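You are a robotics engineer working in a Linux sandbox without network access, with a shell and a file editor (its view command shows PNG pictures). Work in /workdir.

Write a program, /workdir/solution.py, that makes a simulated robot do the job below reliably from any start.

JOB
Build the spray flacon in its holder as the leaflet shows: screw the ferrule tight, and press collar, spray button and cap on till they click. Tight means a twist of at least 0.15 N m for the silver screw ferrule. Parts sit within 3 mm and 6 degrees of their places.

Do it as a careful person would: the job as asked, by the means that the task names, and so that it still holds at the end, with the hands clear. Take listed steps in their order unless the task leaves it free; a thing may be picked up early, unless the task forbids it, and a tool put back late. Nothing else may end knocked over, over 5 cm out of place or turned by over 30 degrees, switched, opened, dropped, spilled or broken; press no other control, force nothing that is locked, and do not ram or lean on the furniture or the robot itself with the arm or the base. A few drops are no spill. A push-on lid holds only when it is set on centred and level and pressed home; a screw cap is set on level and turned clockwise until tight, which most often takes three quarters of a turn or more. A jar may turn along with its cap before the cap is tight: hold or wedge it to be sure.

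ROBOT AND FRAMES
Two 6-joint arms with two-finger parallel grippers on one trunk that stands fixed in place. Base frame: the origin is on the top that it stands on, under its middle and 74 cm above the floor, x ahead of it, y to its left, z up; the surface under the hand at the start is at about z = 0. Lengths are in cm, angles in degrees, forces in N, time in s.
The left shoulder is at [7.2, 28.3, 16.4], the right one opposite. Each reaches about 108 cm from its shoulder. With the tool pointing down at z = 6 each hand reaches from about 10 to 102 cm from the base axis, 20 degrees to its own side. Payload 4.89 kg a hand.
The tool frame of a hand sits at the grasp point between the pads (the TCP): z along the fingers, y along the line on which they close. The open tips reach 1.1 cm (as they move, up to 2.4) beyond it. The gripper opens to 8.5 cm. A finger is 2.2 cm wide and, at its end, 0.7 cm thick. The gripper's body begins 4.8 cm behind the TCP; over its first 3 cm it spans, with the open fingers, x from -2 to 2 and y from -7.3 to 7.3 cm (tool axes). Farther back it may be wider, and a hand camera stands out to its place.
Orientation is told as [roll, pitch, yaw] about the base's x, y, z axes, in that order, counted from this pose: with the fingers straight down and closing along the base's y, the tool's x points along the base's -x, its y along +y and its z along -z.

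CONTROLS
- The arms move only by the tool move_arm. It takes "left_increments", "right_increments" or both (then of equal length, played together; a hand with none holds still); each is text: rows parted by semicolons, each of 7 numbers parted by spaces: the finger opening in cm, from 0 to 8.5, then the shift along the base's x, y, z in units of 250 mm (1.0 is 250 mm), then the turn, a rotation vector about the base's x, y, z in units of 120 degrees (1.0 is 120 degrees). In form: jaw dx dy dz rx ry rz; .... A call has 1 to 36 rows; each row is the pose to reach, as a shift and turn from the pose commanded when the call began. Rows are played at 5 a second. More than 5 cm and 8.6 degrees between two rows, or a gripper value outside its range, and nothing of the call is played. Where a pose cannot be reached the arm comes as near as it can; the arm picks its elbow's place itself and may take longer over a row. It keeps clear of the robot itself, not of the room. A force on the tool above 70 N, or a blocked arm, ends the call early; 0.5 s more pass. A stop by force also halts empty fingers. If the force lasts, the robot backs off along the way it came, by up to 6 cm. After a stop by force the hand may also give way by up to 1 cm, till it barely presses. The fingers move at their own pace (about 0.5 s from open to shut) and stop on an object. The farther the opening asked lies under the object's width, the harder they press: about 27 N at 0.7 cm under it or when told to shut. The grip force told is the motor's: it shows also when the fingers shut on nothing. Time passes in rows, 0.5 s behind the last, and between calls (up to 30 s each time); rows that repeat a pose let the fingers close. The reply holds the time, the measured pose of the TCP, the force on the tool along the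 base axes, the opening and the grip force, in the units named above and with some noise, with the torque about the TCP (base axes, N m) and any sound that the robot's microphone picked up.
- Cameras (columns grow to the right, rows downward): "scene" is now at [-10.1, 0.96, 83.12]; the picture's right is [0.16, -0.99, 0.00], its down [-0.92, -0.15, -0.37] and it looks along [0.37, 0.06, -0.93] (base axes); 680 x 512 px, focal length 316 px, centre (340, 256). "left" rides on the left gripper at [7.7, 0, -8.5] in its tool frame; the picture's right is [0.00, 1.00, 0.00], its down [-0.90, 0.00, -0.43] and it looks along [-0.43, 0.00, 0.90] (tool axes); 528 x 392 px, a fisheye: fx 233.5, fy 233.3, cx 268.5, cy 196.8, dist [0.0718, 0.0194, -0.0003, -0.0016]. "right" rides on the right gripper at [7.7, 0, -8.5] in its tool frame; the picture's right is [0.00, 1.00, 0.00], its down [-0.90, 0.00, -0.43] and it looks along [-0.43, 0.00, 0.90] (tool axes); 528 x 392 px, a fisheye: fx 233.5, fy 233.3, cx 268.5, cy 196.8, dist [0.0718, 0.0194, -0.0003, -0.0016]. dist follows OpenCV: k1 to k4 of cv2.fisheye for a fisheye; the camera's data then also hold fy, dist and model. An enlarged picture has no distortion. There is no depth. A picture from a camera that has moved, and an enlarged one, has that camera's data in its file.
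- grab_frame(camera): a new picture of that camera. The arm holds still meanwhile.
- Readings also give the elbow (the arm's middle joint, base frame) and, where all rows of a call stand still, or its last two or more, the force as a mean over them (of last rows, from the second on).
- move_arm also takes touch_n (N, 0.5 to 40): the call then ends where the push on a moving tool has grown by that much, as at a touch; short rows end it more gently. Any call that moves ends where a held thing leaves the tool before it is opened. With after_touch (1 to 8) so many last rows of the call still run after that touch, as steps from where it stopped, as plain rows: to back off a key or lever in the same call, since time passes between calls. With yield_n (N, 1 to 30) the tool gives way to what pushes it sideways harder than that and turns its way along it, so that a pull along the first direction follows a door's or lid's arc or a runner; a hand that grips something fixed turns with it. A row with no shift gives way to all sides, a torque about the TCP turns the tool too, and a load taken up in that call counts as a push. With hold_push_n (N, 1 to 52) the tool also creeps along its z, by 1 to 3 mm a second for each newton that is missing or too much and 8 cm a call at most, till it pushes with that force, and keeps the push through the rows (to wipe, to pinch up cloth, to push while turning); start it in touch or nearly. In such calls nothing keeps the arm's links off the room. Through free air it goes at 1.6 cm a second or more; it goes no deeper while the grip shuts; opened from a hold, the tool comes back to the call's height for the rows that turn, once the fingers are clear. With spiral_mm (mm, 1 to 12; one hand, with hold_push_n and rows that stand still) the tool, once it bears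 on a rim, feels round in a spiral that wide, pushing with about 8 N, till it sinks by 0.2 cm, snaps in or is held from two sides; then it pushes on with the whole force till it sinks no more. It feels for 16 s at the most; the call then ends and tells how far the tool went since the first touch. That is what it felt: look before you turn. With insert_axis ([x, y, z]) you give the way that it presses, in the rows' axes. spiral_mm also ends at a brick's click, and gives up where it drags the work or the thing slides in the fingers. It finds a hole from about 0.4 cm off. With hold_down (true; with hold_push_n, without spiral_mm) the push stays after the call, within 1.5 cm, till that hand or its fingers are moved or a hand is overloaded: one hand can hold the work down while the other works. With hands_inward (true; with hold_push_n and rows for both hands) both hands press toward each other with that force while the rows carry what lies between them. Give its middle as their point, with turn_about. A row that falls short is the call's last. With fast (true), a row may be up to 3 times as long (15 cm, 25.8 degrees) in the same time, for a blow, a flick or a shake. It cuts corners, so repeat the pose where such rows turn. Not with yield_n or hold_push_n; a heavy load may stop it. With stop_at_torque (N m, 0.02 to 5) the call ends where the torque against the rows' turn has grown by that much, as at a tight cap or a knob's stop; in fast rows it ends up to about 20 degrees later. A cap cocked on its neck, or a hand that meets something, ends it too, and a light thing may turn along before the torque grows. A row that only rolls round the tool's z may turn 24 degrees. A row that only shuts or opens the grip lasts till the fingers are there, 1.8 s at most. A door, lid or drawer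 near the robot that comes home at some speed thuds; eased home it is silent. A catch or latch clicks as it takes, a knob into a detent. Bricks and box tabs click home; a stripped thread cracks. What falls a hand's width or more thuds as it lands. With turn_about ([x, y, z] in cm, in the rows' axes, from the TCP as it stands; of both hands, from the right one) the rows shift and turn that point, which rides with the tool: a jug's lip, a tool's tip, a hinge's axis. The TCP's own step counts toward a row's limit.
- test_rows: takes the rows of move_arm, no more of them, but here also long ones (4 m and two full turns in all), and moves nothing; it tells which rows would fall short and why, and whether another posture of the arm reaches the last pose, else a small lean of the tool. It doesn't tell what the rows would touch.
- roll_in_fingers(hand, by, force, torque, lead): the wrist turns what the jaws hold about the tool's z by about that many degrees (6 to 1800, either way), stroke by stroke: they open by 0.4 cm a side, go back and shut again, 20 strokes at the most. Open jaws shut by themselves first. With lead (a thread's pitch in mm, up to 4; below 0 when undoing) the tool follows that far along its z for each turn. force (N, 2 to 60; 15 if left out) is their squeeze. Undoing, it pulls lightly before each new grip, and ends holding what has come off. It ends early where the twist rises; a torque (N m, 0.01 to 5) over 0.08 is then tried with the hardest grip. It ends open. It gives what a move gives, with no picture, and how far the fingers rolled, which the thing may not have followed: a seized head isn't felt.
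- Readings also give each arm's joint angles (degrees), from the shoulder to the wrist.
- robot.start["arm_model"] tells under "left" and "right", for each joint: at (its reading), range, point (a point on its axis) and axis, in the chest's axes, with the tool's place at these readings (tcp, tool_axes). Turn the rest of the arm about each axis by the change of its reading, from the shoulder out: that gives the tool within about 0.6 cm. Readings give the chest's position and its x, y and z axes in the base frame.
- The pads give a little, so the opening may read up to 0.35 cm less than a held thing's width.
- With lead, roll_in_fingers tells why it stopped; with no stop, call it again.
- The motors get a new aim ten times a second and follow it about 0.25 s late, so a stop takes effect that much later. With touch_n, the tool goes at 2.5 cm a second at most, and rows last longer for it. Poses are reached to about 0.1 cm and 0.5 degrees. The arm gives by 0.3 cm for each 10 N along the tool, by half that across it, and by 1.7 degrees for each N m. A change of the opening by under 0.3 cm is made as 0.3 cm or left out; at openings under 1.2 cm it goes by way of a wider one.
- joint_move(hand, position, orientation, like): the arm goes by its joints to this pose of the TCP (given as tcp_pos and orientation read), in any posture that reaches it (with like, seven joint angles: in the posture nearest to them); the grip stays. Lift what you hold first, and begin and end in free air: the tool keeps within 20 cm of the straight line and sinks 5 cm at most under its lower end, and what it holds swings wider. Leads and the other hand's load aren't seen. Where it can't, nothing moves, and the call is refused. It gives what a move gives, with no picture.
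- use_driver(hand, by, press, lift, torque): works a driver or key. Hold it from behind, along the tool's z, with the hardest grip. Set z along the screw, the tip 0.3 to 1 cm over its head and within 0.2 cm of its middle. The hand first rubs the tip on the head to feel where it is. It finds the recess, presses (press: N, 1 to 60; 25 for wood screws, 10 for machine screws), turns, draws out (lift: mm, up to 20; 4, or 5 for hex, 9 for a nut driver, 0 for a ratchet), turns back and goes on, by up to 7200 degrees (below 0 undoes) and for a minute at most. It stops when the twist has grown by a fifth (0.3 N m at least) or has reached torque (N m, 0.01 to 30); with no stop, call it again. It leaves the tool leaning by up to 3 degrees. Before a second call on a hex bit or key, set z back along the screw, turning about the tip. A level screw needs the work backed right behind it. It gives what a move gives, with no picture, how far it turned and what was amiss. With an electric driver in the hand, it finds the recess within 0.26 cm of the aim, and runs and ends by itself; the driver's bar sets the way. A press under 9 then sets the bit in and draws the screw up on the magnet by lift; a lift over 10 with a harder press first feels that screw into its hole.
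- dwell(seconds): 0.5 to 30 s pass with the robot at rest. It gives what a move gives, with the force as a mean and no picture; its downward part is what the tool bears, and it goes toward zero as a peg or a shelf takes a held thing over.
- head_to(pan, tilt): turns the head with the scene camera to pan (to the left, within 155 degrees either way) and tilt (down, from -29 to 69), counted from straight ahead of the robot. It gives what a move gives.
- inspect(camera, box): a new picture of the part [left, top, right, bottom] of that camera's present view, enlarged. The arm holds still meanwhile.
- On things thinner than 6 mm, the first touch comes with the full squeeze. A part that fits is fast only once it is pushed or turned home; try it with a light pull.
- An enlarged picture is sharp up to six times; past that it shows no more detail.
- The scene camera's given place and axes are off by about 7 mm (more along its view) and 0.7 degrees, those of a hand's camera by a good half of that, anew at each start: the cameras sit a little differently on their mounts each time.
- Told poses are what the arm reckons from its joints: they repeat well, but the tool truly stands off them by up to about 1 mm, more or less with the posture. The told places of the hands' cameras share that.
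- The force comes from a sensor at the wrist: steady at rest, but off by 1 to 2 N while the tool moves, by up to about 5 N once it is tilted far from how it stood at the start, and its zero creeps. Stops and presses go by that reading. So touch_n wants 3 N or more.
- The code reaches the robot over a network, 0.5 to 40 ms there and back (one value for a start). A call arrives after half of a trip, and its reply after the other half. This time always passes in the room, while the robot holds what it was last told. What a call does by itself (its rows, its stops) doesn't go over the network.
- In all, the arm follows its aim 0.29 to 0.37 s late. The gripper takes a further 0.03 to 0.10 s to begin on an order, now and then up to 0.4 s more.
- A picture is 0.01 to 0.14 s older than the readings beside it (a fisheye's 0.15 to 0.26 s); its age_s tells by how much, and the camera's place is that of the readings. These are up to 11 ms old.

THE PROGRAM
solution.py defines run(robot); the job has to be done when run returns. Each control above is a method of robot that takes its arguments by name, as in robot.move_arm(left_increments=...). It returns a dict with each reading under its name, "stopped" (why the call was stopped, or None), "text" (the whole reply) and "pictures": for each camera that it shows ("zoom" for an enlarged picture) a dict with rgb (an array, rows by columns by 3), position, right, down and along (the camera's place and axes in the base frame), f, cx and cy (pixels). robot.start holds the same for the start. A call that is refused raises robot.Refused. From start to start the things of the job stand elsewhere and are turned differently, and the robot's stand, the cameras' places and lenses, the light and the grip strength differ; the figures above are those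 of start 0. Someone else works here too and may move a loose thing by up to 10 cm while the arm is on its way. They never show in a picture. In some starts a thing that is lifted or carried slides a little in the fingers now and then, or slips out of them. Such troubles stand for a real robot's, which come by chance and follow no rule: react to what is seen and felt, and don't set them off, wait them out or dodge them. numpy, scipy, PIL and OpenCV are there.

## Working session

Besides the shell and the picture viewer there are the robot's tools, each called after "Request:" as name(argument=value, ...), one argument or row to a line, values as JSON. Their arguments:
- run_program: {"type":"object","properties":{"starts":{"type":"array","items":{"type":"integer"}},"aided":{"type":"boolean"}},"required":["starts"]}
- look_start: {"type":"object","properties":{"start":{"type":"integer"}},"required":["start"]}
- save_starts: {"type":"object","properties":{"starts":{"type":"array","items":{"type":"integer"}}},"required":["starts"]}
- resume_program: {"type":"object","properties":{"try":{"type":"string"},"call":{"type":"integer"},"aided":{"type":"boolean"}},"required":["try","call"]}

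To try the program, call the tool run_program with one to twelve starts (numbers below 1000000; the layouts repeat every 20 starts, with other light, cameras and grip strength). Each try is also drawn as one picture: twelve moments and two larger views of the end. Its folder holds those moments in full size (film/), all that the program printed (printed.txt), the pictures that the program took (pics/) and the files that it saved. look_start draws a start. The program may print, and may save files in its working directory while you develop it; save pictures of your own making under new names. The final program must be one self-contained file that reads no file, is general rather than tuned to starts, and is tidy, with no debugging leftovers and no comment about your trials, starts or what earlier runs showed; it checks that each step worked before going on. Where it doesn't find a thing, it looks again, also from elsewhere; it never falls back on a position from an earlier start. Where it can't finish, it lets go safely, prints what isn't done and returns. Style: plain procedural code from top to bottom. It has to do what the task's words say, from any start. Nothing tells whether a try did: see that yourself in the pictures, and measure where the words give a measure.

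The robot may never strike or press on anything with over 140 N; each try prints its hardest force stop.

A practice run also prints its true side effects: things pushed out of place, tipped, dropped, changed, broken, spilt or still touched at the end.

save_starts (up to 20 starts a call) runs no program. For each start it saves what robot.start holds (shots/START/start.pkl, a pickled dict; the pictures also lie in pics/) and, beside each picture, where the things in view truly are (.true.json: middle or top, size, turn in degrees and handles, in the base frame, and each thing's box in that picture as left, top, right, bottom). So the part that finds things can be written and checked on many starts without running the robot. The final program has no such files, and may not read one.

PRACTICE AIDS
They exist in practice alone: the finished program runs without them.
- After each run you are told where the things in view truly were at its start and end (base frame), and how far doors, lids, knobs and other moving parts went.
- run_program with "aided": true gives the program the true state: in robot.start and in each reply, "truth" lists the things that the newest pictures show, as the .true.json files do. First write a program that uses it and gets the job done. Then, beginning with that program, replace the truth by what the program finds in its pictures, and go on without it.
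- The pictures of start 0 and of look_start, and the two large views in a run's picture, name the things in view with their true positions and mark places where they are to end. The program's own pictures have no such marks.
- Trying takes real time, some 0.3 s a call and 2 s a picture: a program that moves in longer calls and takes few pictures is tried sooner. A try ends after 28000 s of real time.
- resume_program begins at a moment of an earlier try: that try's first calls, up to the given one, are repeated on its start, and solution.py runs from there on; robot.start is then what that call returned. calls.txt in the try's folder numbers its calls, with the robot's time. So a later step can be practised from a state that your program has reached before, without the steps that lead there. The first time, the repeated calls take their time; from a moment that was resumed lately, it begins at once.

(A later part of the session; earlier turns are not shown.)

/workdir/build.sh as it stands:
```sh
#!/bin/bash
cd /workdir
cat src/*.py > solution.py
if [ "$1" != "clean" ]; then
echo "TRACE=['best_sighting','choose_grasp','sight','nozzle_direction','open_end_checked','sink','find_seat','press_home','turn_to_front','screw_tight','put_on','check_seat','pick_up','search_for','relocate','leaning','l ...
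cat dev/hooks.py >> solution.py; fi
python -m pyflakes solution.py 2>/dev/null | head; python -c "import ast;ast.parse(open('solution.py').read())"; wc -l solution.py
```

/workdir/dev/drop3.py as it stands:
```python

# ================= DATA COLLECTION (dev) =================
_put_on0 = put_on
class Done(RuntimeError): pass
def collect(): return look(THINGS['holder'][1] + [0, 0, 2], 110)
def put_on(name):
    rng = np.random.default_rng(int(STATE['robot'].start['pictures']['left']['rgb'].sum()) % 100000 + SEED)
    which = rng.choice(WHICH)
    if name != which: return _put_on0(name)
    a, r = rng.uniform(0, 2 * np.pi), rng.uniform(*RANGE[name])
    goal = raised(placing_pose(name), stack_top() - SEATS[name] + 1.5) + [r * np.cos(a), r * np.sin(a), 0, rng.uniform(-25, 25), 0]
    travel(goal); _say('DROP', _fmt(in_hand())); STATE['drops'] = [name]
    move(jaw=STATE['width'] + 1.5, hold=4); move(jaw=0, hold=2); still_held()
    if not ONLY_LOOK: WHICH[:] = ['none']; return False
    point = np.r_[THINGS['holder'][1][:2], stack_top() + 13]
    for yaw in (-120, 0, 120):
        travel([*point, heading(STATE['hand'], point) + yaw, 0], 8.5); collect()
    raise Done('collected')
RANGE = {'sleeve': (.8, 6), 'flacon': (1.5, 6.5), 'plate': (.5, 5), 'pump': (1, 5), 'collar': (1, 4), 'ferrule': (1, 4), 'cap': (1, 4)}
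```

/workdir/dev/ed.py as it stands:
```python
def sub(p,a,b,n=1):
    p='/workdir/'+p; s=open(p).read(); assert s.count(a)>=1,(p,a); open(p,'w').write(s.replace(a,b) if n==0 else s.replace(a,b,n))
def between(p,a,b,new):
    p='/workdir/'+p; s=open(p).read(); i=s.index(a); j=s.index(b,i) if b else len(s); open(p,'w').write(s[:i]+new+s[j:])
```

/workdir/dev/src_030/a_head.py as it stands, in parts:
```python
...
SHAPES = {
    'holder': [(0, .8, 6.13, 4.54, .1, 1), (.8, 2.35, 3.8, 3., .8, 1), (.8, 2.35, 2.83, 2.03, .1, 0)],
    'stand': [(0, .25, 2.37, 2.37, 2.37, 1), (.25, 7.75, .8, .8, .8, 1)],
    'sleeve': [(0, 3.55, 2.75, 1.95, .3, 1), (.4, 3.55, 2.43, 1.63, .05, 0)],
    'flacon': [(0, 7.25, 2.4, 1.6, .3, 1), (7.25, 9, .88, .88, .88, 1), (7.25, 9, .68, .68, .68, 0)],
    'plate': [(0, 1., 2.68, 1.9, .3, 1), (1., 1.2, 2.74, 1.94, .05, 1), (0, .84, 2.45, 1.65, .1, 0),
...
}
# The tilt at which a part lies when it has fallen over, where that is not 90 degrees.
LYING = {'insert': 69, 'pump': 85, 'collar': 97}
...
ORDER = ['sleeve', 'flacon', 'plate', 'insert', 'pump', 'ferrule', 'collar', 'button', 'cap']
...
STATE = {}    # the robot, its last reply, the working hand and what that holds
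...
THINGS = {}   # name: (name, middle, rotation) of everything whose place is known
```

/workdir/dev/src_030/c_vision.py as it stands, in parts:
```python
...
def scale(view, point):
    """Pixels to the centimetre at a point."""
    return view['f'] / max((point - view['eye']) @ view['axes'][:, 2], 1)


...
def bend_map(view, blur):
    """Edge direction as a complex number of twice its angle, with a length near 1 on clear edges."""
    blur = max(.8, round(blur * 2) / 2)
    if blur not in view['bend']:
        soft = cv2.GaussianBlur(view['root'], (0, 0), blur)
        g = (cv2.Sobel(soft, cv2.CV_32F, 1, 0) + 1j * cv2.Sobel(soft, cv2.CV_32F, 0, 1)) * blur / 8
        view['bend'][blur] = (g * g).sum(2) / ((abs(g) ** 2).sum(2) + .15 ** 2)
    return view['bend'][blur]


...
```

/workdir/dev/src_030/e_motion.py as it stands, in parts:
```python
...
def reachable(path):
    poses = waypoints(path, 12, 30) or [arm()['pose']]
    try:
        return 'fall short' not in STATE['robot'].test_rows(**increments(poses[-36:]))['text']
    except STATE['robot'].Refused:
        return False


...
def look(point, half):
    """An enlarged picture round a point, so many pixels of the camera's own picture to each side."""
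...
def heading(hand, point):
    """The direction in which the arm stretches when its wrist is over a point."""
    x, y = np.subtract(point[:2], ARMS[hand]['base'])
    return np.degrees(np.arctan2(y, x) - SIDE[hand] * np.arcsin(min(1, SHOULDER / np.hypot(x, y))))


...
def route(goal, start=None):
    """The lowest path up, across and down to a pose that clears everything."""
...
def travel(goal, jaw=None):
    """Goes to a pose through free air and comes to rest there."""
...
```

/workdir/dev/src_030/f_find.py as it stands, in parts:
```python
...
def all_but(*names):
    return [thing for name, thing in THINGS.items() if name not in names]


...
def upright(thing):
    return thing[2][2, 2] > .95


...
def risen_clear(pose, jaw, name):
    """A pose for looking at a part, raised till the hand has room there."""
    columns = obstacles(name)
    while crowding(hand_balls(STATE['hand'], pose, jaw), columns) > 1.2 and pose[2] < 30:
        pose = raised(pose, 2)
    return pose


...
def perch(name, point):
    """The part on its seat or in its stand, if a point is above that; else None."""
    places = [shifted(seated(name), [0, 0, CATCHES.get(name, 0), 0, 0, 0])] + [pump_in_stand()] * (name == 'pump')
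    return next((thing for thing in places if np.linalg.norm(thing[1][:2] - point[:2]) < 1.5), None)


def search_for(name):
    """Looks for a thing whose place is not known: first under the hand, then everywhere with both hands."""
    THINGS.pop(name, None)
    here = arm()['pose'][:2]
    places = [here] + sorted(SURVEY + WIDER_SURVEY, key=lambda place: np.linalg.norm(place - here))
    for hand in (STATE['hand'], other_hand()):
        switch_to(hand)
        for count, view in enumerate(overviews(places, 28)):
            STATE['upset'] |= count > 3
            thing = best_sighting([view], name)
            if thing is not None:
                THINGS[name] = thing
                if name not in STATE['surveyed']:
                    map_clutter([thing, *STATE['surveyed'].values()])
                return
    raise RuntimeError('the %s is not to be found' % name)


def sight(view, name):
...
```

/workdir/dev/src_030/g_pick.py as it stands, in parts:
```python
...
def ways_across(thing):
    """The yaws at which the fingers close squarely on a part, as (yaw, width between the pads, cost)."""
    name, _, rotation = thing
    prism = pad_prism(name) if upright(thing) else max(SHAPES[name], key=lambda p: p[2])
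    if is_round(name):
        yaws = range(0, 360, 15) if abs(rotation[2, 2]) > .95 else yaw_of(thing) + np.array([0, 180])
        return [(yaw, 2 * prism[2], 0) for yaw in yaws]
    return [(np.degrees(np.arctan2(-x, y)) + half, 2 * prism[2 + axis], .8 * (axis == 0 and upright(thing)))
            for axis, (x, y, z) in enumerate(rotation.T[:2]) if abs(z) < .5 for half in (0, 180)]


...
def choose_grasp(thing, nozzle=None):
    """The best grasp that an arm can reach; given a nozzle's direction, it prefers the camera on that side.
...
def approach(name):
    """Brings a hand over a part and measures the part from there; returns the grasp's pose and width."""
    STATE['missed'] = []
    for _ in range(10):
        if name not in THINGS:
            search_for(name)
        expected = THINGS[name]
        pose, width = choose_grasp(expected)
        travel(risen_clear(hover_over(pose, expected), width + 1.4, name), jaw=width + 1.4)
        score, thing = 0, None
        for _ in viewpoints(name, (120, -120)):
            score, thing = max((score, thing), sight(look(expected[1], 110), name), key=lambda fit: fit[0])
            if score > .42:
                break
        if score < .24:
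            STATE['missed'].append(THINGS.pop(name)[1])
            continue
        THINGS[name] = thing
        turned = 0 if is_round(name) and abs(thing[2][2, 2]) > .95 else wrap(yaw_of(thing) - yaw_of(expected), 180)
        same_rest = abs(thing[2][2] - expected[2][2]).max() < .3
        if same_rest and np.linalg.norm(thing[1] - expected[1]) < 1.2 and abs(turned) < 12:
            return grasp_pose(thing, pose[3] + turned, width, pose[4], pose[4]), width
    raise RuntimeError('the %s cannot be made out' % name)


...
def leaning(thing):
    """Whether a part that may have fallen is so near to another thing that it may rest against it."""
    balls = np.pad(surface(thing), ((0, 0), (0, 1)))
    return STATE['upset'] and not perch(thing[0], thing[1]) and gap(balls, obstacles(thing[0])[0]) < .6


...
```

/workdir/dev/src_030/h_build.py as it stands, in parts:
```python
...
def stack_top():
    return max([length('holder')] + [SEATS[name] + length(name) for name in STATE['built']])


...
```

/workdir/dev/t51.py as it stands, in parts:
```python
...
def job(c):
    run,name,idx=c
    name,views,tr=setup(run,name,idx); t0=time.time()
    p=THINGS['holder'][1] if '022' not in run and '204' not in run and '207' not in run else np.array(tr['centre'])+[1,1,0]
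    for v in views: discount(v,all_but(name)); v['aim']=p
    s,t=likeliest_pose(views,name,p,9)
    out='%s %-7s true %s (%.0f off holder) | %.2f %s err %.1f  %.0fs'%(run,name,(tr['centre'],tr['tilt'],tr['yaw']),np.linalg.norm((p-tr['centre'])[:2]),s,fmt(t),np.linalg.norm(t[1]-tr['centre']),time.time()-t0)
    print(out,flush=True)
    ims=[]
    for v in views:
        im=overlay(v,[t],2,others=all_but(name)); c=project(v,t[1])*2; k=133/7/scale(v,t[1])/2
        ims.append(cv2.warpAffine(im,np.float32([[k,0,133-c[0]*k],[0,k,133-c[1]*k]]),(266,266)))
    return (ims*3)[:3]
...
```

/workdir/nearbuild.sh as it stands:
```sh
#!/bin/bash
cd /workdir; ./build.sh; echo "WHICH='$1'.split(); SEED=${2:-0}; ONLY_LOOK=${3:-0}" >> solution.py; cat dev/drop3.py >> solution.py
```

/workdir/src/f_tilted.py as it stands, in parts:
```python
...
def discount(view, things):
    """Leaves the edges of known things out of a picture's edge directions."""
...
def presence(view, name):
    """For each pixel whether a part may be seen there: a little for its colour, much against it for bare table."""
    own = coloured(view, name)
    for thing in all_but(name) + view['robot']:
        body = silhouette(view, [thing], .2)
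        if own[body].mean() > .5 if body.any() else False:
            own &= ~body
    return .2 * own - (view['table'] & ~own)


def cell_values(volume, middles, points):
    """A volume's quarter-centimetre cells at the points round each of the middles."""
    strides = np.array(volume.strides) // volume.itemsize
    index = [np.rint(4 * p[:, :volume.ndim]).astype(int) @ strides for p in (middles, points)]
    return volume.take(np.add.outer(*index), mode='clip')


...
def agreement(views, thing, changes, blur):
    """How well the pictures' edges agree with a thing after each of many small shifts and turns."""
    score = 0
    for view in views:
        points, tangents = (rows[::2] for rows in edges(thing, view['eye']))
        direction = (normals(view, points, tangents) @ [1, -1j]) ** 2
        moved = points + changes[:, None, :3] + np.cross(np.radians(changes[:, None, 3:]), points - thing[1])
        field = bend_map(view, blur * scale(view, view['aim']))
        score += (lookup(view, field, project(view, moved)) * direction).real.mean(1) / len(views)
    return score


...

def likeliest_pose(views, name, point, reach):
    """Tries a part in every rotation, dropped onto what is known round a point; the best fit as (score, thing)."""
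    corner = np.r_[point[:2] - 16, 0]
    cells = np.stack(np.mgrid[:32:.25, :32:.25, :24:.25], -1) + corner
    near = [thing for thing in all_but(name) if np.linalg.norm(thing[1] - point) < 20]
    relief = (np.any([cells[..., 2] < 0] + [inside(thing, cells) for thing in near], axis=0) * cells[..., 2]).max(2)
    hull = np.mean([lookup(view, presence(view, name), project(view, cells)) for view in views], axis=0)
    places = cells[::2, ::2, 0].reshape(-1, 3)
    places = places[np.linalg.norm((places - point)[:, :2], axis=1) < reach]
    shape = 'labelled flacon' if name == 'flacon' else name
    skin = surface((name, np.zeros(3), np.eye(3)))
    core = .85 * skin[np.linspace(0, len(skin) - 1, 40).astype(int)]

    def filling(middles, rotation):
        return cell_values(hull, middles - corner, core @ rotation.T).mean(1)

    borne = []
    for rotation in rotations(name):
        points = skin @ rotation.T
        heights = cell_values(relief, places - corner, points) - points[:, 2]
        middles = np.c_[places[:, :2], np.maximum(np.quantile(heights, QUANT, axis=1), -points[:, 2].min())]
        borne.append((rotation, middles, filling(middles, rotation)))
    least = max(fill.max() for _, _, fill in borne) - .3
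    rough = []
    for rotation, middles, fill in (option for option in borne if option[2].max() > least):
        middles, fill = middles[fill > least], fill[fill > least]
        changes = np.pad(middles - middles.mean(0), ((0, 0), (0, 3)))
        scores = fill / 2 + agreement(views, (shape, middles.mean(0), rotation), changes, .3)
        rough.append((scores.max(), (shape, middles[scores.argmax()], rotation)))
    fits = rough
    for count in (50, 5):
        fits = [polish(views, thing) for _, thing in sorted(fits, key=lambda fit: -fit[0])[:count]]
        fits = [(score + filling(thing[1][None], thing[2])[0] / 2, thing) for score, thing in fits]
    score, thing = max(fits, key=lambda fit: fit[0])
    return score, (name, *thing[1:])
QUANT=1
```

```bash
cd /workdir && python - <<'E'
exec(open('dev/ed.py').read())
sub('src/a_head.py',"""# The tilt at which""","""SHAPES['labelled flacon'] = SHAPES['flacon'] + [(3.68, 5.92, 1.8, 1.6, .05, 1)]
# The tilt at which""")
sub('src/c_vision.py',"""        view['bend'][blur] = (g * g).sum(2) / ((abs(g) ** 2).sum(2) + .15 ** 2)
""","""        field = view['bend'][blur] = (g * g).sum(2) / ((abs(g) ** 2).sum(2) + .15 ** 2)
        if 'known' in view:
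            apart, direction = view['known']
            field -= (apart < 2 * blur + 2) * direction * np.maximum((field * direction.conj()).real, 0)
""")
E
export OMP_NUM_THREADS=1 OPENBLAS_NUM_THREADS=1; python dev/t51.py 'QUANT=1' 'range(8)' 2>&1 | tail -12;  python dev/t51.py 'QUANT=.9' 'range(8)' 2>&1 | tail -12
```

```text
028_start121 flacon  true ([27.8, 4.3, 3.6], 60, -90.0) (6 off holder) | 0.49 [27.8  4.4  3.6] tilt 57 yaw 91 err 0.1  18s
028_start121 flacon  true ([29.0, 4.2, 4.4], 40, -87.0) (5 off holder) | 0.48 [28.9  4.3  4.4] tilt 40 yaw 93 err 0.1  18s
029_start206 flacon  true ([38.0, -2.1, 6.6], 53, 90.0) (1 off holder) | 0.25 [38.4 -1.9  6.5] tilt 104 yaw -65 err 0.5  17s
029_start216 flacon  true ([38.4, -11.6, 8.9], 0, 87.0) (2 off holder) | 0.65 [ 38.4 -11.5   8.9] tilt 0 yaw 88 err 0.1  18s
026_start80 sleeve  true ([32.7, 7.8, 4.2], 0, -112.0) (1 off holder) | 0.82 [32.7  7.7  4.4] tilt 1 yaw 68 err 0.2  14s
029_start204 flacon  true ([26.4, 6.0, 2.8], 97, -90.0) (1 off holder) | 0.56 [26.3  6.   2.8] tilt 97 yaw -101 err 0.1  20s
022_start54 plate   true ([27.7, 3.2, 1.8], 28, -20.0) (1 off holder) | 0.83 [27.7  3.2  1.9] tilt 30 yaw 159 err 0.1  25s
029_start207 flacon  true ([48.3, 3.5, 1.6], 90, 117.0) (1 off holder) | 0.53 [48.3  3.6  1.7] tilt 88 yaw 117 err 0.1  29s
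028_start121 flacon  true ([27.8, 4.3, 3.6], 60, -90.0) (6 off holder) | 0.48 [27.8  4.4  3.5] tilt 57 yaw 92 err 0.1  21s
028_start121 flacon  true ([29.0, 4.2, 4.4], 40, -87.0) (5 off holder) | 0.48 [28.9  4.3  4.4] tilt 40 yaw 93 err 0.1  21s
029_start206 flacon  true ([38.0, -2.1, 6.6], 53, 90.0) (1 off holder) | 0.32 [38.8 -1.7  3.4] tilt 87 yaw 21 err 3.3  21s
029_start216 flacon  true ([38.4, -11.6, 8.9], 0, 87.0) (2 off holder) | 0.26 [ 38.8 -11.7   3.7] tilt 90 yaw -8 err 5.3  22s
026_start80 sleeve  true ([32.7, 7.8, 4.2], 0, -112.0) (1 off holder) | 0.82 [32.7  7.7  4.3] tilt 2 yaw 68 err 0.1  15s
029_start204 flacon  true ([26.4, 6.0, 2.8], 97, -90.0) (1 off holder) | 0.55 [26.3  6.   2.8] tilt 96 yaw -97 err 0.1  20s
022_start54 plate   true ([27.7, 3.2, 1.8], 28, -20.0) (1 off holder) | 0.83 [27.7  3.2  1.9] tilt 30 yaw 159 err 0.1  20s
029_start207 flacon  true ([48.3, 3.5, 1.6], 90, 117.0) (1 off holder) | 0.53 [48.3  3.6  1.7] tilt 88 yaw 117 err 0.1  24s
```

```bash
cd /workdir && export OMP_NUM_THREADS=1 OPENBLAS_NUM_THREADS=1; python dev/t51.py 'QUANT=1' 'range(8,24)' 2>&1 | tail -22
```

```text
029_start200 flacon  true ([20.9, 2.1, 1.6], 90, -79.0) (13 off holder) | 0.24 [32.5  6.6  5. ] tilt 112 yaw -125 err 12.9  16s
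029_start201 flacon  true ([25.7, -3.5, 2.4], 90, -34.0) (12 off holder) | 0.20 [32.8  8.   5.4] tilt 86 yaw 1 err 13.9  17s
029_start208 flacon  true ([29.9, 21.4, 1.6], 90, 38.0) (13 off holder) | 0.17 [38.3 11.6  5.3] tilt 100 yaw -2 err 13.4  22s
029_start210 flacon  true ([31.1, 9.9, 2.8], 87, 16.0) (11 off holder) | 0.24 [38.   3.1  5.1] tilt 89 yaw 1 err 9.9  23s
029_start211 flacon  true ([42.7, 13.2, 2.0], 86, -15.0) (13 off holder) | 0.33 [47.  -1.2  2.8] tilt 120 yaw -111 err 15.0  18s
029_start212 flacon  true ([50.3, 10.1, 1.6], 90, -76.0) (12 off holder) | 0.17 [38.4 10.7  5.6] tilt 99 yaw -6 err 12.6  20s
029_start214 plate   true ([32.2, 36.8, 0.6], 180, -162.0) (31 off holder) | 0.38 [37.8 10.4  3.4] tilt 88 yaw 175 err 27.1  19s
029_start215 plate   true ([55.6, 1.9, 1.9], 130, -91.0) (20 off holder) | 0.34 [37.8 -4.6  1.9] tilt 88 yaw -1 err 19.0  16s
029_start200 insert  true ([27.6, 18.5, 0.8], 0, 151.0) (13 off holder) | 0.30 [32.7  6.3  1.3] tilt 10 yaw -1 err 13.2  8s
029_start201 button  true ([27.1, 21.9, 0.7], 0, -46.0) (16 off holder) | 0.31 [32.9  6.1  1.2] tilt 4 yaw 6 err 16.8  7s
029_start210 collar  true ([18.1, -14.8, 1.6], 0, 47.0) (26 off holder) | 0.44 [31.3  7.8  2.5] tilt 98 yaw 8 err 26.2  8s
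029_start208 ferrule true ([30.3, -5.5, 1.3], 0, -169.0) (19 off holder) | 0.28 [37.8 10.7  2.5] tilt 71 yaw 6 err 17.9  9s
029_start212 cap     true ([49.6, -2.8, 1.9], 90, 140.0) (18 off holder) | 0.28 [37.7  9.3  2.4] tilt 101 yaw 10 err 17.0  7s
029_start211 pump    true ([47.0, 15.5, 5.8], 0, -90.0) (17 off holder) | 0.23 [46.4 -2.5  1.3] tilt 67 yaw -2 err 18.6  12s
029_start215 button  true ([17.4, -15.4, 0.7], 0, 152.0) (22 off holder) | 0.40 [39.2 -4.7  2.4] tilt 91 yaw -9 err 24.4  9s
029_start214 plate   true ([32.2, 36.8, 0.6], 180, -162.0) (31 off holder) | 0.38 [37.8 10.4  3.4] tilt 88 yaw 175 err 27.1  17s
```

View /workdir/pics/show.png

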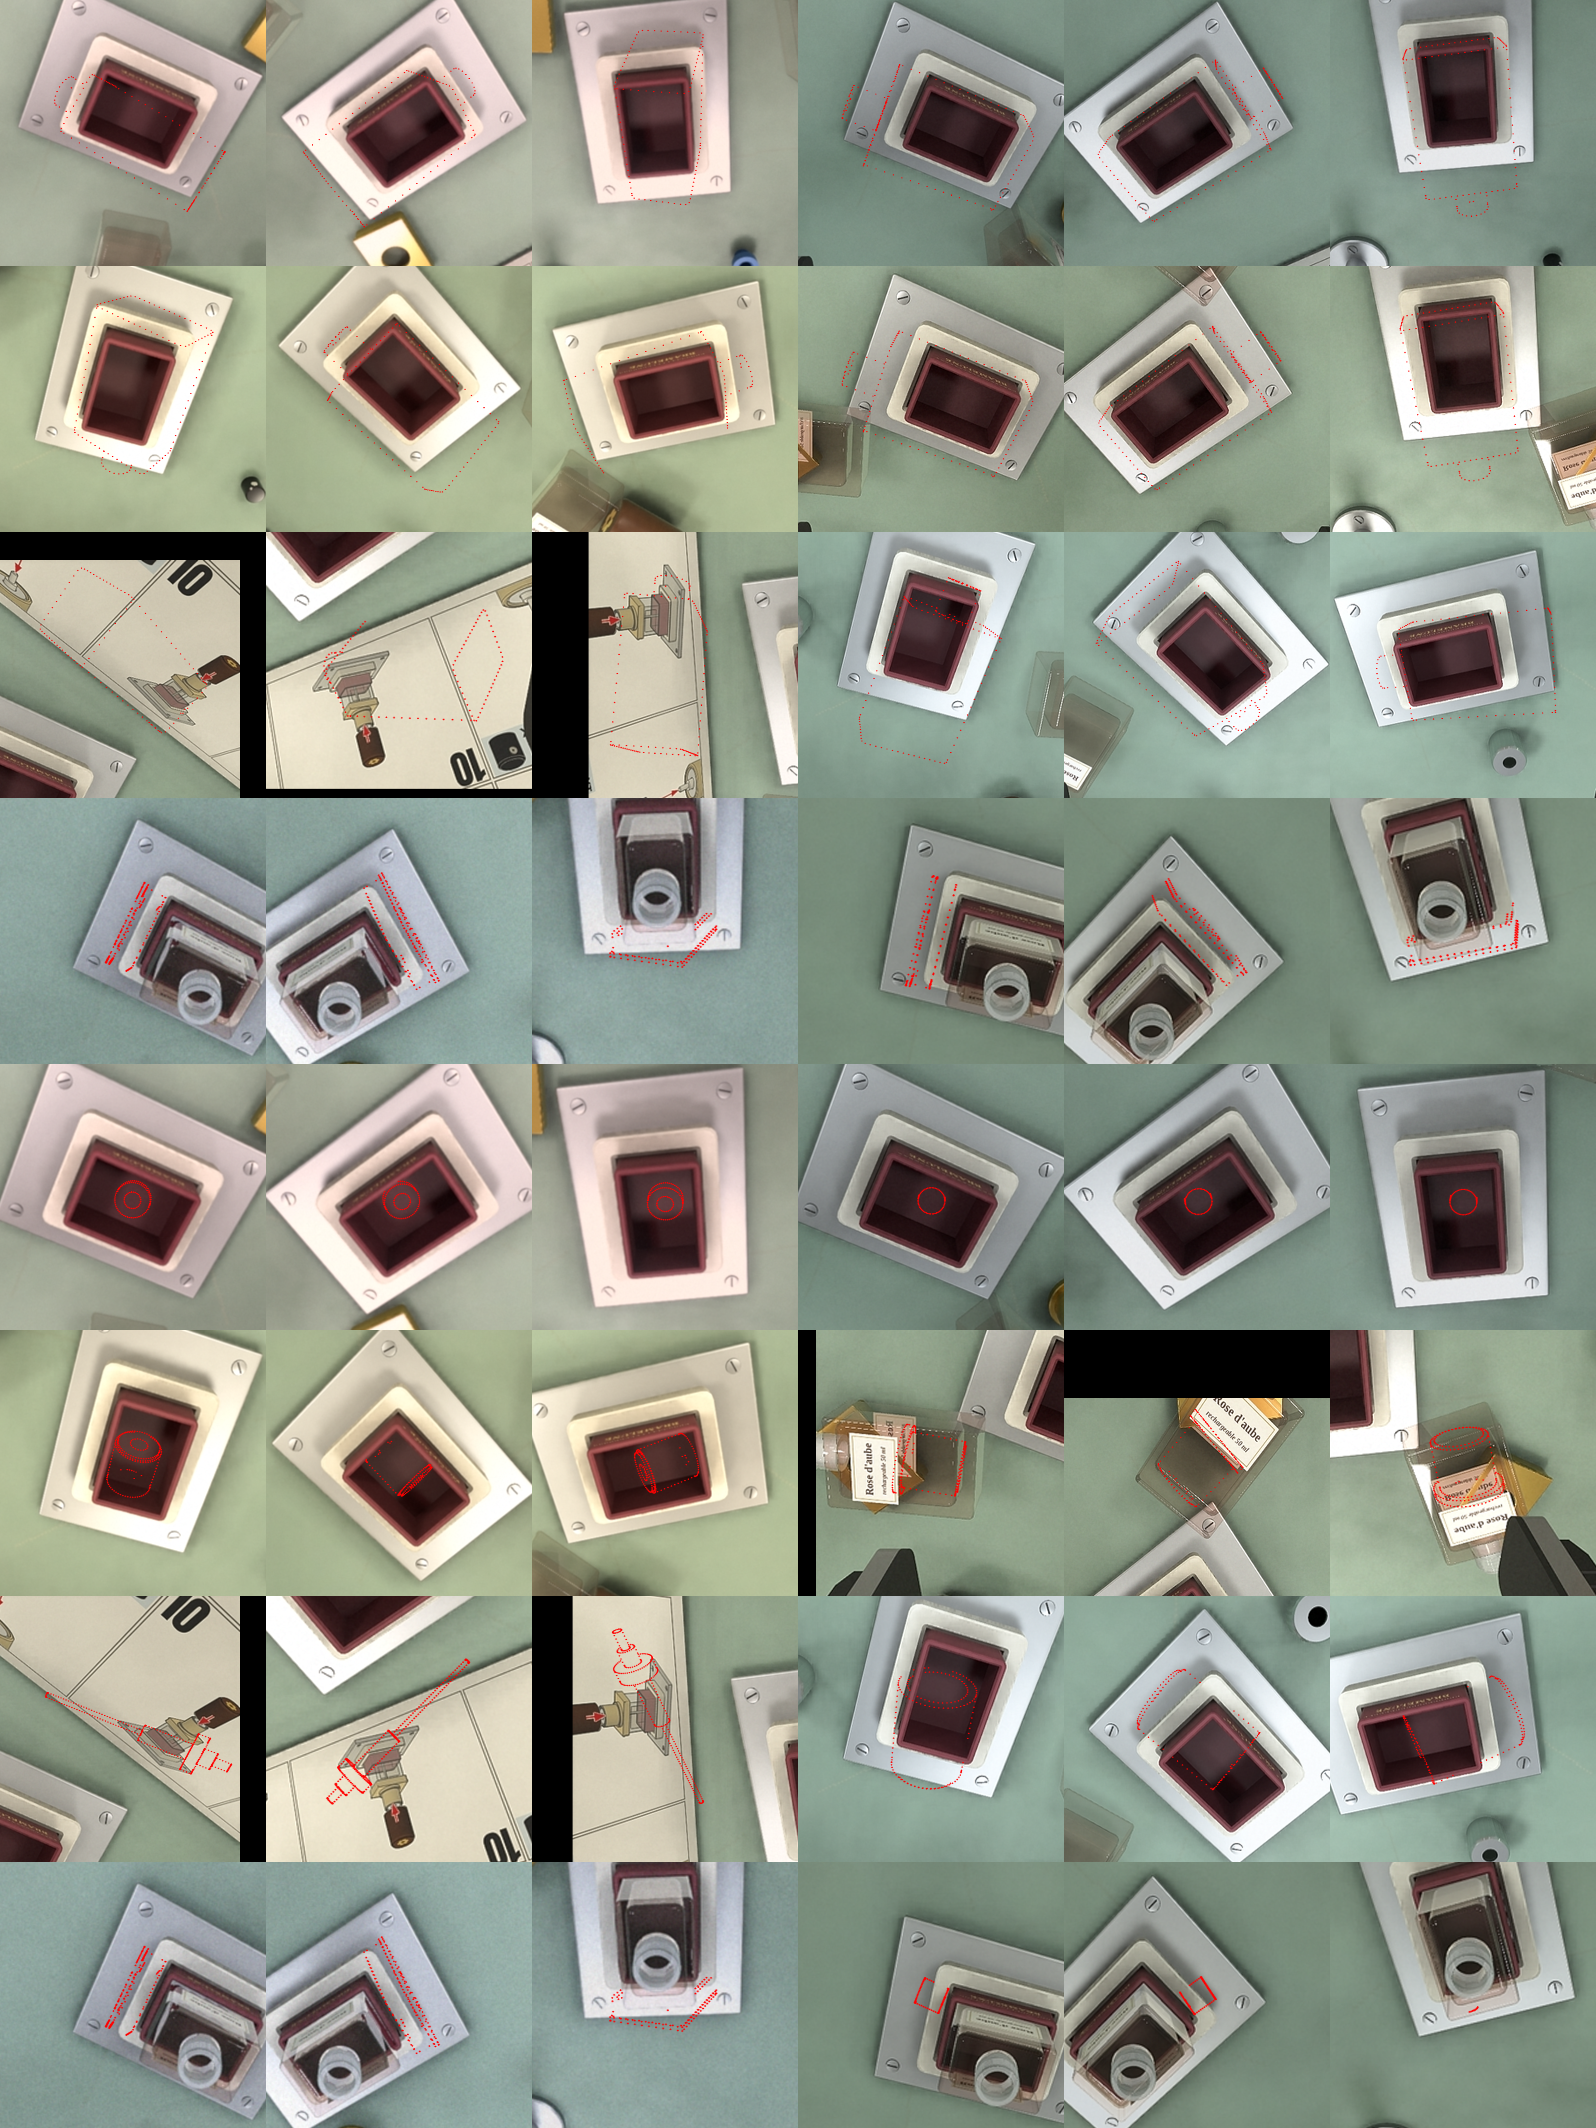

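```bash
cd /workdir && python - <<'E'
exec(open('dev/ed.py').read())
p='src/f_tilted.py'
sub(p,"blur * scale(view, view['aim'])","blur * scale(view, thing[1])")
sub(p,"""        if own[body].mean() > .5 if body.any() else False:""","""        if own[body].sum() > body.sum() / 2:""")
sub(p,"def likeliest_pose(views, name, point, reach):","def likeliest_pose(views, name, point):")
sub(p,"axis=1) < reach]","axis=1) < 9]")
sub(p,"""        heights = cell_values(relief, places - corner, points) - points[:, 2]
        middles = np.c_[places[:, :2], np.maximum(np.quantile(heights, QUANT, axis=1), -points[:, 2].min())]
""","""        middles = np.c_[places[:, :2], (cell_values(relief, places - corner, points) - points[:, 2]).max(1)]
""")
sub(p,"""    rough = []
    for rotation, middles, fill in (option""","""    fits = []
    for rotation, middles, fill in (option""")
sub(p,"""        rough.append((scores.max(), (shape, middles[scores.argmax()], rotation)))
    fits = rough
""","""        fits.append((scores.max(), (shape, middles[scores.argmax()], rotation)))
""")
sub(p,"QUANT=1\n",'''

def find_askew(name, point):
    """Looks from three sides for a part that rests in any way near a point; True if it is found."""
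    views = []
    for turned in (-120, 0, 120):
        pose = risen_clear(np.r_[point[:2], stack_top() + 13, heading(STATE['hand'], point) + turned, 0], 8.5, name)
        if reachable(route(pose)) and travel(pose, jaw=8.5):
            views.append(look(point, 110))
            discount(views[-1], all_but(name))
    if len(views) < 2:
        return False
    score, thing = likeliest_pose(views, name, point)
    if score < (.4 if name == 'flacon' else .52):
        return False
    THINGS[name] = thing
    return True
''')
sub('src/f_find.py',"""                return
    raise RuntimeError('the %s is not to be found' % name)
""","""                return
    if name not in ORDER or not find_askew(name, THINGS['holder'][1]):
        raise RuntimeError('the %s is not to be found' % name)
""")
sub('src/g_pick.py',"""        if score < .24:
            STATE['missed']""","""        in_doubt = score < .24 if perch(name, expected[1]) else leaning(expected) and (score < .42 or STATE['failed'])
        if STATE['upset'] and in_doubt and find_askew(name, expected[1]):
            return choose_grasp(THINGS[name])
        if score < .24:
            STATE['missed']""")
sub('src/g_pick.py',"""2 * prism[2 + axis], .8 * (axis == 0 and upright(thing)))
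            for axis, (x, y, z) in enumerate(rotation.T[:2]) if abs(z) < .5 for half in (0, 180)]""","""2 * prism[2 + axis], .8 * (axis == 0 and upright(thing)) + 2 * abs(z))
            for axis, (x, y, z) in enumerate(rotation.T[:2]) if abs(z) < .75 for half in (0, 180)]""")
E
sed -i "s/'between_fingers'\]/'between_fingers','likeliest_pose']/" build.sh
sed -i "s/; v\['aim'\]=p//; s/likeliest_pose(views,name,p,9)/likeliest_pose(views,name,p)/" dev/t51.py
awk 'length>120{print FILENAME": "FNR}' src/*.py
export OMP_NUM_THREADS=1 OPENBLAS_NUM_THREADS=1; python dev/t51.py '' 'range(8)' 2>&1 | tail -12; ./build.sh
```

```text
src/g_pick.py: 17
028_start121 flacon  true ([29.0, 4.2, 4.4], 40, -87.0) (5 off holder) | 0.49 [29.   4.3  4.5] tilt 40 yaw 95 err 0.1  18s
028_start121 flacon  true ([27.8, 4.3, 3.6], 60, -90.0) (6 off holder) | 0.47 [27.8  4.4  3.5] tilt 59 yaw 91 err 0.1  24s
029_start206 flacon  true ([38.0, -2.1, 6.6], 53, 90.0) (1 off holder) | 0.27 [38.5 -2.2  6.9] tilt 59 yaw 78 err 0.6  17s
029_start216 flacon  true ([38.4, -11.6, 8.9], 0, 87.0) (2 off holder) | 0.63 [ 38.4 -11.5   8.9] tilt 0 yaw 88 err 0.1  20s
029_start204 flacon  true ([26.4, 6.0, 2.8], 97, -90.0) (1 off holder) | 0.56 [26.3  6.   2.8] tilt 97 yaw -101 err 0.1  22s
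026_start80 sleeve  true ([32.7, 7.8, 4.2], 0, -112.0) (1 off holder) | 0.81 [32.7  7.7  4.4] tilt 1 yaw 69 err 0.2  17s
022_start54 plate   true ([27.7, 3.2, 1.8], 28, -20.0) (1 off holder) | 0.83 [27.7  3.2  1.9] tilt 30 yaw 158 err 0.1  28s
029_start207 flacon  true ([48.3, 3.5, 1.6], 90, 117.0) (1 off holder) | 0.51 [48.3  3.6  1.7] tilt 88 yaw 117 err 0.1  34s
1744 solution.py
```

```bash
cd /workdir && python - <<'E'
exec(open('dev/ed.py').read())
between('src/g_pick.py',"    return [(np.degrees(np.arctan2(-x, y)) + half","\n\ndef grasp_pose","""    costs = 2 * abs(rotation[2]) + [.8 * upright(thing), 0, 0]
    return [(np.degrees(np.arctan2(-x, y)) + half, 2 * prism[2 + axis], costs[axis])
            for axis, (x, y, z) in enumerate(rotation.T[:2]) if abs(z) < .75 for half in (0, 180)]
""")
E
sed -n 8,26p src/g_pick.py; ./build.sh
```

```text
def ways_across(thing):
    """The yaws at which the fingers close squarely on a part, as (yaw, width between the pads, cost)."""
    name, _, rotation = thing
    prism = pad_prism(name) if upright(thing) else max(SHAPES[name], key=lambda p: p[2])
    if is_round(name):
        yaws = range(0, 360, 15) if abs(rotation[2, 2]) > .95 else yaw_of(thing) + np.array([0, 180])
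        return [(yaw, 2 * prism[2], 0) for yaw in yaws]
    costs = 2 * abs(rotation[2]) + [.8 * upright(thing), 0, 0]
    return [(np.degrees(np.arctan2(-x, y)) + half, 2 * prism[2 + axis], costs[axis])
            for axis, (x, y, z) in enumerate(rotation.T[:2]) if abs(z) < .75 for half in (0, 180)]


def grasp_pose(thing, yaw, width, pitch=0, after=0):
    """The hand's pose on a part; its fingers also stay off the table if it sets it down at the pitch after."""
    name, middle, rotation = thing
    axes = frame([0, 0, 0, yaw, pitch])[1]
    if upright(thing) and not pitch:
1745 solution.py
```

Request:
run_program(
  starts=[121,303],
  aided=true,
)

```text
start 121: the program ran to its end; ended at 534 s after 309 calls; force stops 0; side effects: none; picture: runs/031_start121/film.png
truly, at the start (base frame, cm): leather sleeve middle [46.1, 37.5, 1.8], turned 71.0 degrees; square flacon middle [21.5, -1.4, 4.5], turned -118.0 degrees; gold shoulder plate middle [29.3, 29.9, 0.6], turned -38.0 degrees; blue neck insert middle [12.9, 29.8, 0.8], turned 120.0 degrees; dip tube pump middle [42.0, 20.5, 5.8], turned -90.0 degrees; silver screw ferrule middle [29.2, -19.9, 1.3], turned -104.0 degrees; gold collar middle [30.3, -4.9, 1.6], turned -10.0 degrees; black spray button middle [27.1, 21.9, 0.7], turned -46.0 degrees; walnut cap middle [35.7, -17.3, 1.9], turned 81.0 degrees; flacon leaflet middle [56.7, 6.8, 13.3], turned -95.0 degrees; red hose coupling middle [37.9, 48.5, 0.8], turned -90.0 degrees; red hose coupling middle [37.9, 58.5, 0.8], turned -90.0 degrees
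truly, at the end (base frame, cm): leather sleeve middle [33.0, 6.5, 2.6], turned 90.0 degrees; square flacon middle [33.0, 6.6, 5.7], turned -91.0 degrees; gold shoulder plate middle [33.0, 6.6, 8.1], turned 90.0 degrees; dip tube pump middle [33.0, 6.5, 7.7], turned -89.0 degrees; gold collar middle [33.0, 6.6, 10.3], turned -24.0 degrees; black spray button middle [33.0, 6.5, 12.9], turned -89.0 degrees; walnut cap middle [33.0, 6.6, 11.8], turned 91.0 degrees; flacon leaflet middle [56.7, 6.8, 13.3], turned -95.0 degrees
The flacon is built.  ['plate'] real 981 cpu 90

start 303: the program ran to its end; ended at 388 s after 222 calls; force stops 0; side effects: none; picture: runs/031_start303/film.png
truly, at the start (base frame, cm): leather sleeve middle [46.9, 22.2, 1.8], turned -5.0 degrees; square flacon middle [24.5, 23.1, 4.5], turned 104.0 degrees; gold shoulder plate middle [4.2, 9.9, 0.6], turned -57.0 degrees; blue neck insert middle [37.5, 12.8, 0.8], turned -28.0 degrees; dip tube pump middle [37.0, 20.5, 5.8], turned -90.0 degrees; silver screw ferrule middle [14.7, -6.1, 1.3], turned 178.0 degrees; gold collar middle [15.4, -13.1, 1.6], turned 135.0 degrees; black spray button middle [30.8, -24.4, 0.7], turned 131.0 degrees; walnut cap middle [16.5, 6.8, 1.9], turned -53.0 degrees; flacon leaflet middle [53.9, -6.6, 13.3], turned -88.0 degrees; red hose coupling middle [32.9, 48.5, 0.8], turned -90.0 degrees; red hose coupling middle [32.9, 58.5, 0.8], turned -90.0 degrees; blue hose coupling middle [32.9, 66.5, 0.8], turned -90.0 degrees
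truly, at the end (base frame, cm): leather sleeve middle [28.0, 6.5, 2.6], turned -90.0 degrees; square flacon middle [28.1, 6.6, 5.7], turned 90.0 degrees; gold shoulder plate middle [28.0, 6.6, 8.1], turned -90.0 degrees; blue neck insert middle [28.1, 6.6, 10.0], turned -44.0 degrees; dip tube pump middle [28.1, 6.6, 7.7], turned -95.0 degrees; silver screw ferrule middle [28.1, 6.6, 10.4], turned 67.0 degrees; gold collar middle [28.1, 6.6, 10.3], turned 137.0 degrees; black spray button middle [28.1, 6.6, 12.9], turned -89.0 degrees; walnut cap middle [28.1, 6.6, 11.8], turned -30.0 degrees; flacon leaflet middle [53.9, -6.6, 13.3], turned -88.0 degrees
The flacon is built.  [] real 738 cpu 39
```

```bash
cd /workdir && grep -c likeliest_pose runs/031*/trace.txt; ./nearbuild.sh "flacon flacon flacon flacon flacon sleeve plate" 0 0 && tail -5 solution.py
```

```text
runs/031_start121/trace.txt:0
runs/031_start303/trace.txt:0
1745 solution.py
    point = np.r_[THINGS['holder'][1][:2], stack_top() + 13]
    for yaw in (-120, 0, 120):
        travel([*point, heading(STATE['hand'], point) + yaw, 0], 8.5); collect()
    raise Done('collected')
RANGE = {'sleeve': (.8, 6), 'flacon': (1.5, 6.5), 'plate': (.5, 5), 'pump': (1, 5), 'collar': (1, 4), 'ferrule': (1, 4), 'cap': (1, 4)}
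```

Request:
run_program(
  starts=[204,206,216,210,211,215],
  aided=true,
)

```text
start 204: the program ran to its end; ended at 495 s after 286 calls; force stops 0; side effects: none; picture: runs/032_start204/film.png
truly, at the start (base frame, cm): leather sleeve middle [20.0, 8.9, 1.8], turned -102.0 degrees; square flacon middle [22.9, -12.3, 4.5], turned 140.0 degrees; gold shoulder plate middle [39.5, -9.0, 0.6], turned -41.0 degrees; blue neck insert middle [28.8, -24.1, 0.8], turned -94.0 degrees; dip tube pump middle [37.0, 10.5, 5.8], turned -90.0 degrees; silver screw ferrule middle [12.0, -25.2, 1.3], turned -57.0 degrees; gold collar middle [14.7, -1.5, 1.6], turned -168.0 degrees; black spray button middle [31.6, 7.7, 0.7], turned 41.0 degrees; walnut cap middle [35.9, -22.7, 1.9], turned -80.0 degrees; flacon leaflet middle [54.8, -13.6, 13.3], turned -92.0 degrees; red hose coupling middle [32.9, 38.5, 0.8], turned -90.0 degrees
truly, at the end (base frame, cm): leather sleeve middle [28.0, -3.5, 2.6], turned -90.0 degrees; square flacon middle [28.1, -3.5, 5.7], turned -90.0 degrees; gold shoulder plate middle [28.1, -3.6, 8.1], turned -90.0 degrees; blue neck insert middle [28.1, -3.6, 10.0], turned -94.0 degrees; dip tube pump middle [28.1, -3.6, 7.7], turned -91.0 degrees; silver screw ferrule middle [28.1, -3.5, 10.4], turned 122.0 degrees; gold collar middle [28.1, -3.5, 10.3], turned -167.0 degrees; black spray button middle [28.1, -3.6, 12.9], turned -92.0 degrees; walnut cap middle [28.1, -3.5, 11.8], turned -90.0 degrees; flacon leaflet middle [54.8, -13.6, 13.3], turned -92.0 degrees
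The flacon has slipped out of the fingers.
The flacon is built. ['flacon'] ['flacon'] real 1098 cpu 82

start 206: the program ran to its end; ended at 844 s after 483 calls; force stops 1, the hardest at 118 N; side effects: none; picture: runs/032_start206/film.png
truly, at the start (base frame, cm): leather sleeve middle [40.0, 13.8, 1.8], turned -149.0 degrees; square flacon middle [20.6, 3.8, 4.5], turned 81.0 degrees; gold shoulder plate middle [36.4, 27.1, 0.6], turned -75.0 degrees; blue neck insert middle [24.6, 17.9, 0.8], turned 117.0 degrees; dip tube pump middle [47.0, 10.5, 5.8], turned -90.0 degrees; silver screw ferrule middle [29.8, -1.7, 1.3], turned 49.0 degrees; gold collar middle [22.8, -22.6, 1.6], turned 90.0 degrees; black spray button middle [14.8, -4.8, 0.7], turned 158.0 degrees; walnut cap middle [21.2, -3.9, 1.9], turned 126.0 degrees; flacon leaflet middle [60.3, 2.3, 13.3], turned -89.0 degrees; red hose coupling middle [42.9, 38.5, 0.8], turned -90.0 degrees; red hose coupling middle [42.9, 48.5, 0.8], turned -90.0 degrees; blue hose coupling middle [42.9, 56.5, 0.8], turned -90.0 degrees
truly, at the end (base frame, cm): leather sleeve middle [38.0, -3.5, 2.6], turned -90.0 degrees; square flacon middle [37.9, -2.1, 6.6], turned 90.0 degrees; gold shoulder plate middle [36.4, 27.1, 0.6], turned -75.0 degrees; blue neck insert middle [24.6, 17.9, 0.8], turned 117.0 degrees; dip tube pump middle [47.0, 10.5, 5.8], turned -90.0 degrees; silver screw ferrule middle [29.8, -1.7, 1.3], turned 49.0 degrees; gold collar middle [22.8, -22.6, 1.6], turned 90.0 degrees; black spray button middle [14.8, -4.8, 0.7], turned 158.0 degrees; walnut cap middle [21.2, -3.9, 1.9], turned 126.0 degrees; flacon leaflet middle [60.3, 2.3, 13.3], turned -89.0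 degrees
The flacon has slipped out of the fingers.
Stopped: the flacon is not to be found.
Not mounted: flacon, plate, insert, pump, ferrule, collar, button, cap. ['flacon'] ['flacon'] real 1550 cpu 307

start 216: the program ran to its end; ended at 791 s after 361 calls; force stops 1, the hardest at 70 N; side effects: none; picture: runs/032_start216/film.png
truly, at the start (base frame, cm): leather sleeve middle [26.0, 16.6, 1.8], turned -57.0 degrees; square flacon middle [19.9, 7.9, 4.5], turned 74.0 degrees; gold shoulder plate middle [45.0, 6.8, 0.6], turned -167.0 degrees; blue neck insert middle [42.9, -1.0, 0.8], turned -127.0 degrees; dip tube pump middle [47.0, 0.5, 5.8], turned -90.0 degrees; silver screw ferrule middle [46.8, -28.1, 1.3], turned 163.0 degrees; gold collar middle [40.7, -25.3, 1.6], turned 12.0 degrees; black spray button middle [48.6, -14.9, 0.7], turned 100.0 degrees; walnut cap middle [21.6, -20.5, 1.9], turned 66.0 degrees; flacon leaflet middle [64.7, -11.9, 13.3], turned -90.0 degrees; red hose coupling middle [42.9, 28.5, 0.8], turned -90.0 degrees; red hose coupling middle [42.9, 38.5, 0.8], turned -90.0 degrees
truly, at the end (base frame, cm): leather sleeve middle [38.0, -13.5, 2.6], turned -91.0 degrees; square flacon middle [38.0, -14.9, 6.5], turned 89.0 degrees; gold shoulder plate middle [45.0, 6.8, 0.6], turned -167.0 degrees; blue neck insert middle [42.9, -1.0, 0.8], turned -127.0 degrees; dip tube pump middle [47.0, 0.5, 5.8], turned -90.0 degrees; silver screw ferrule middle [46.8, -28.1, 1.3], turned 163.0 degrees; gold collar middle [40.7, -25.3, 1.6], turned 12.0 degrees; black spray button middle [48.6, -14.9, 0.7], turned 100.0 degrees; walnut cap middle [21.6, -20.5, 1.9], turned 66.0 degrees
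The flacon has slipped out of the fingers.
Stopped: the flacon is out of reach.
Not mounted: flacon, plate, insert, pump, ferrule, collar, button, cap. ['flacon'] ['flacon'] real 1334 cpu 194

start 210: the program ran to its end; ended at 480 s after 271 calls; force stops 0; side effects: none; picture: runs/032_start210/film.png
truly, at the start (base frame, cm): leather sleeve middle [40.8, 13.0, 1.8], turned 6.0 degrees; square flacon middle [24.5, -6.9, 4.5], turned 172.0 degrees; gold shoulder plate middle [29.3, 11.5, 0.6], turned -122.0 degrees; blue neck insert middle [49.2, 28.1, 0.8], turned 174.0 degrees; dip tube pump middle [47.0, 15.5, 5.8], turned -90.0 degrees; silver screw ferrule middle [48.8, -2.7, 1.3], turned 152.0 degrees; gold collar middle [18.1, -14.8, 1.6], turned 47.0 degrees; black spray button middle [29.3, -23.4, 0.7], turned -122.0 degrees; walnut cap middle [20.1, 2.7, 1.9], turned -89.0 degrees; flacon leaflet middle [63.9, -4.4, 13.3], turned -85.0 degrees; red hose coupling middle [42.9, 43.5, 0.8], turned -90.0 degrees; red hose coupling middle [42.9, 53.5, 0.8], turned -90.0 degrees
truly, at the end (base frame, cm): leather sleeve middle [38.0, 1.5, 2.6], turned 89.0 degrees; square flacon middle [38.0, 1.5, 5.7], turned 89.0 degrees; gold shoulder plate middle [38.1, 1.6, 8.1], turned -91.0 degrees; blue neck insert middle [38.0, 1.5, 10.0], turned 171.0 degrees; dip tube pump middle [38.0, 1.5, 7.7], turned -93.0 degrees; silver screw ferrule middle [38.0, 1.5, 10.4], turned -78.0 degrees; gold collar middle [38.0, 1.5, 10.3], turned 47.0 degrees; black spray button middle [38.0, 1.5, 12.9], turned -91.0 degrees; walnut cap middle [38.0, 1.5, 11.8], turned -30.0 degrees; flacon leaflet middle [63.9, -4.4, 13.3], turned -85.0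 degrees
The flacon has slipped out of the fingers.
The flacon is built. ['flacon'] ['flacon'] real 991 cpu 78

start 211: the program ran to its end; ended at 514 s after 292 calls; force stops 0; side effects: none; picture: runs/032_start211/film.png
truly, at the start (base frame, cm): leather sleeve middle [26.7, -6.2, 1.8], turned 56.0 degrees; square flacon middle [49.5, 27.3, 4.5], turned -28.0 degrees; gold shoulder plate middle [28.8, 17.6, 0.6], turned 26.0 degrees; blue neck insert middle [31.8, -13.0, 0.8], turned -172.0 degrees; dip tube pump middle [47.0, 15.5, 5.8], turned -90.0 degrees; silver screw ferrule middle [15.0, 16.0, 1.3], turned 155.0 degrees; gold collar middle [24.8, 9.8, 1.6], turned 131.0 degrees; black spray button middle [31.7, 11.5, 0.7], turned -89.0 degrees; walnut cap middle [29.7, -22.9, 1.9], turned 100.0 degrees; flacon leaflet middle [53.6, -10.3, 13.3], turned -101.0 degrees; red hose coupling middle [42.9, 43.5, 0.8], turned -90.0 degrees; red hose coupling middle [42.9, 53.5, 0.8], turned -90.0 degrees
truly, at the end (base frame, cm): leather sleeve middle [38.0, 1.5, 2.6], turned 90.0 degrees; square flacon middle [38.1, 1.5, 5.7], turned -90.0 degrees; gold shoulder plate middle [38.1, 1.5, 8.1], turned 90.0 degrees; blue neck insert middle [38.1, 1.5, 10.0], turned -172.0 degrees; dip tube pump middle [38.1, 1.5, 7.7], turned -90.0 degrees; silver screw ferrule middle [38.1, 1.5, 10.4], turned 67.0 degrees; gold collar middle [38.1, 1.5, 10.3], turned 58.0 degrees; black spray button middle [38.1, 1.5, 12.9], turned -89.0 degrees; walnut cap middle [38.1, 1.5, 11.8], turned 91.0 degrees; flacon leaflet middle [53.6, -10.3, 13.3], turned -101.0 degrees
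The flacon has slipped out of the fingers.
The flacon is built. ['flacon'] ['flacon'] real 1105 cpu 78

start 215: the program ran to its end; ended at 525 s after 296 calls; force stops 0; side effects: none; picture: runs/032_start215/film.png
truly, at the start (base frame, cm): leather sleeve middle [24.4, -14.9, 1.8], turned 128.0 degrees; square flacon middle [38.0, 6.7, 4.5], turned 108.0 degrees; gold shoulder plate middle [49.6, 18.8, 0.6], turned -88.0 degrees; blue neck insert middle [43.6, 17.4, 0.8], turned 96.0 degrees; dip tube pump middle [47.0, 5.5, 5.8], turned -90.0 degrees; silver screw ferrule middle [30.1, -31.1, 1.3], turned 86.0 degrees; gold collar middle [50.7, -23.5, 1.6], turned 46.0 degrees; black spray button middle [17.4, -15.4, 0.7], turned 152.0 degrees; walnut cap middle [42.5, -34.9, 1.9], turned -55.0 degrees; flacon leaflet middle [65.2, -17.7, 13.3], turned -91.0 degrees; red hose coupling middle [42.9, 33.5, 0.8], turned -90.0 degrees
truly, at the end (base frame, cm): leather sleeve middle [38.0, -8.5, 2.6], turned 90.0 degrees; square flacon middle [38.1, -8.4, 5.7], turned 90.0 degrees; gold shoulder plate middle [38.1, -8.4, 8.1], turned -91.0 degrees; blue neck insert middle [38.0, -8.4, 10.0], turned 97.0 degrees; dip tube pump middle [38.1, -8.4, 7.7], turned -88.0 degrees; silver screw ferrule middle [38.1, -8.4, 10.4], turned -92.0 degrees; gold collar middle [38.1, -8.4, 10.3], turned 106.0 degrees; black spray button middle [38.1, -8.4, 12.9], turned -89.0 degrees; walnut cap middle [38.1, -8.4, 11.8], turned -30.0 degrees; flacon leaflet middle [65.2, -17.7, 13.3], turned -91.0 degrees
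The flacon is built. ['plate'] ['plate'] real 1039 cpu 66
```

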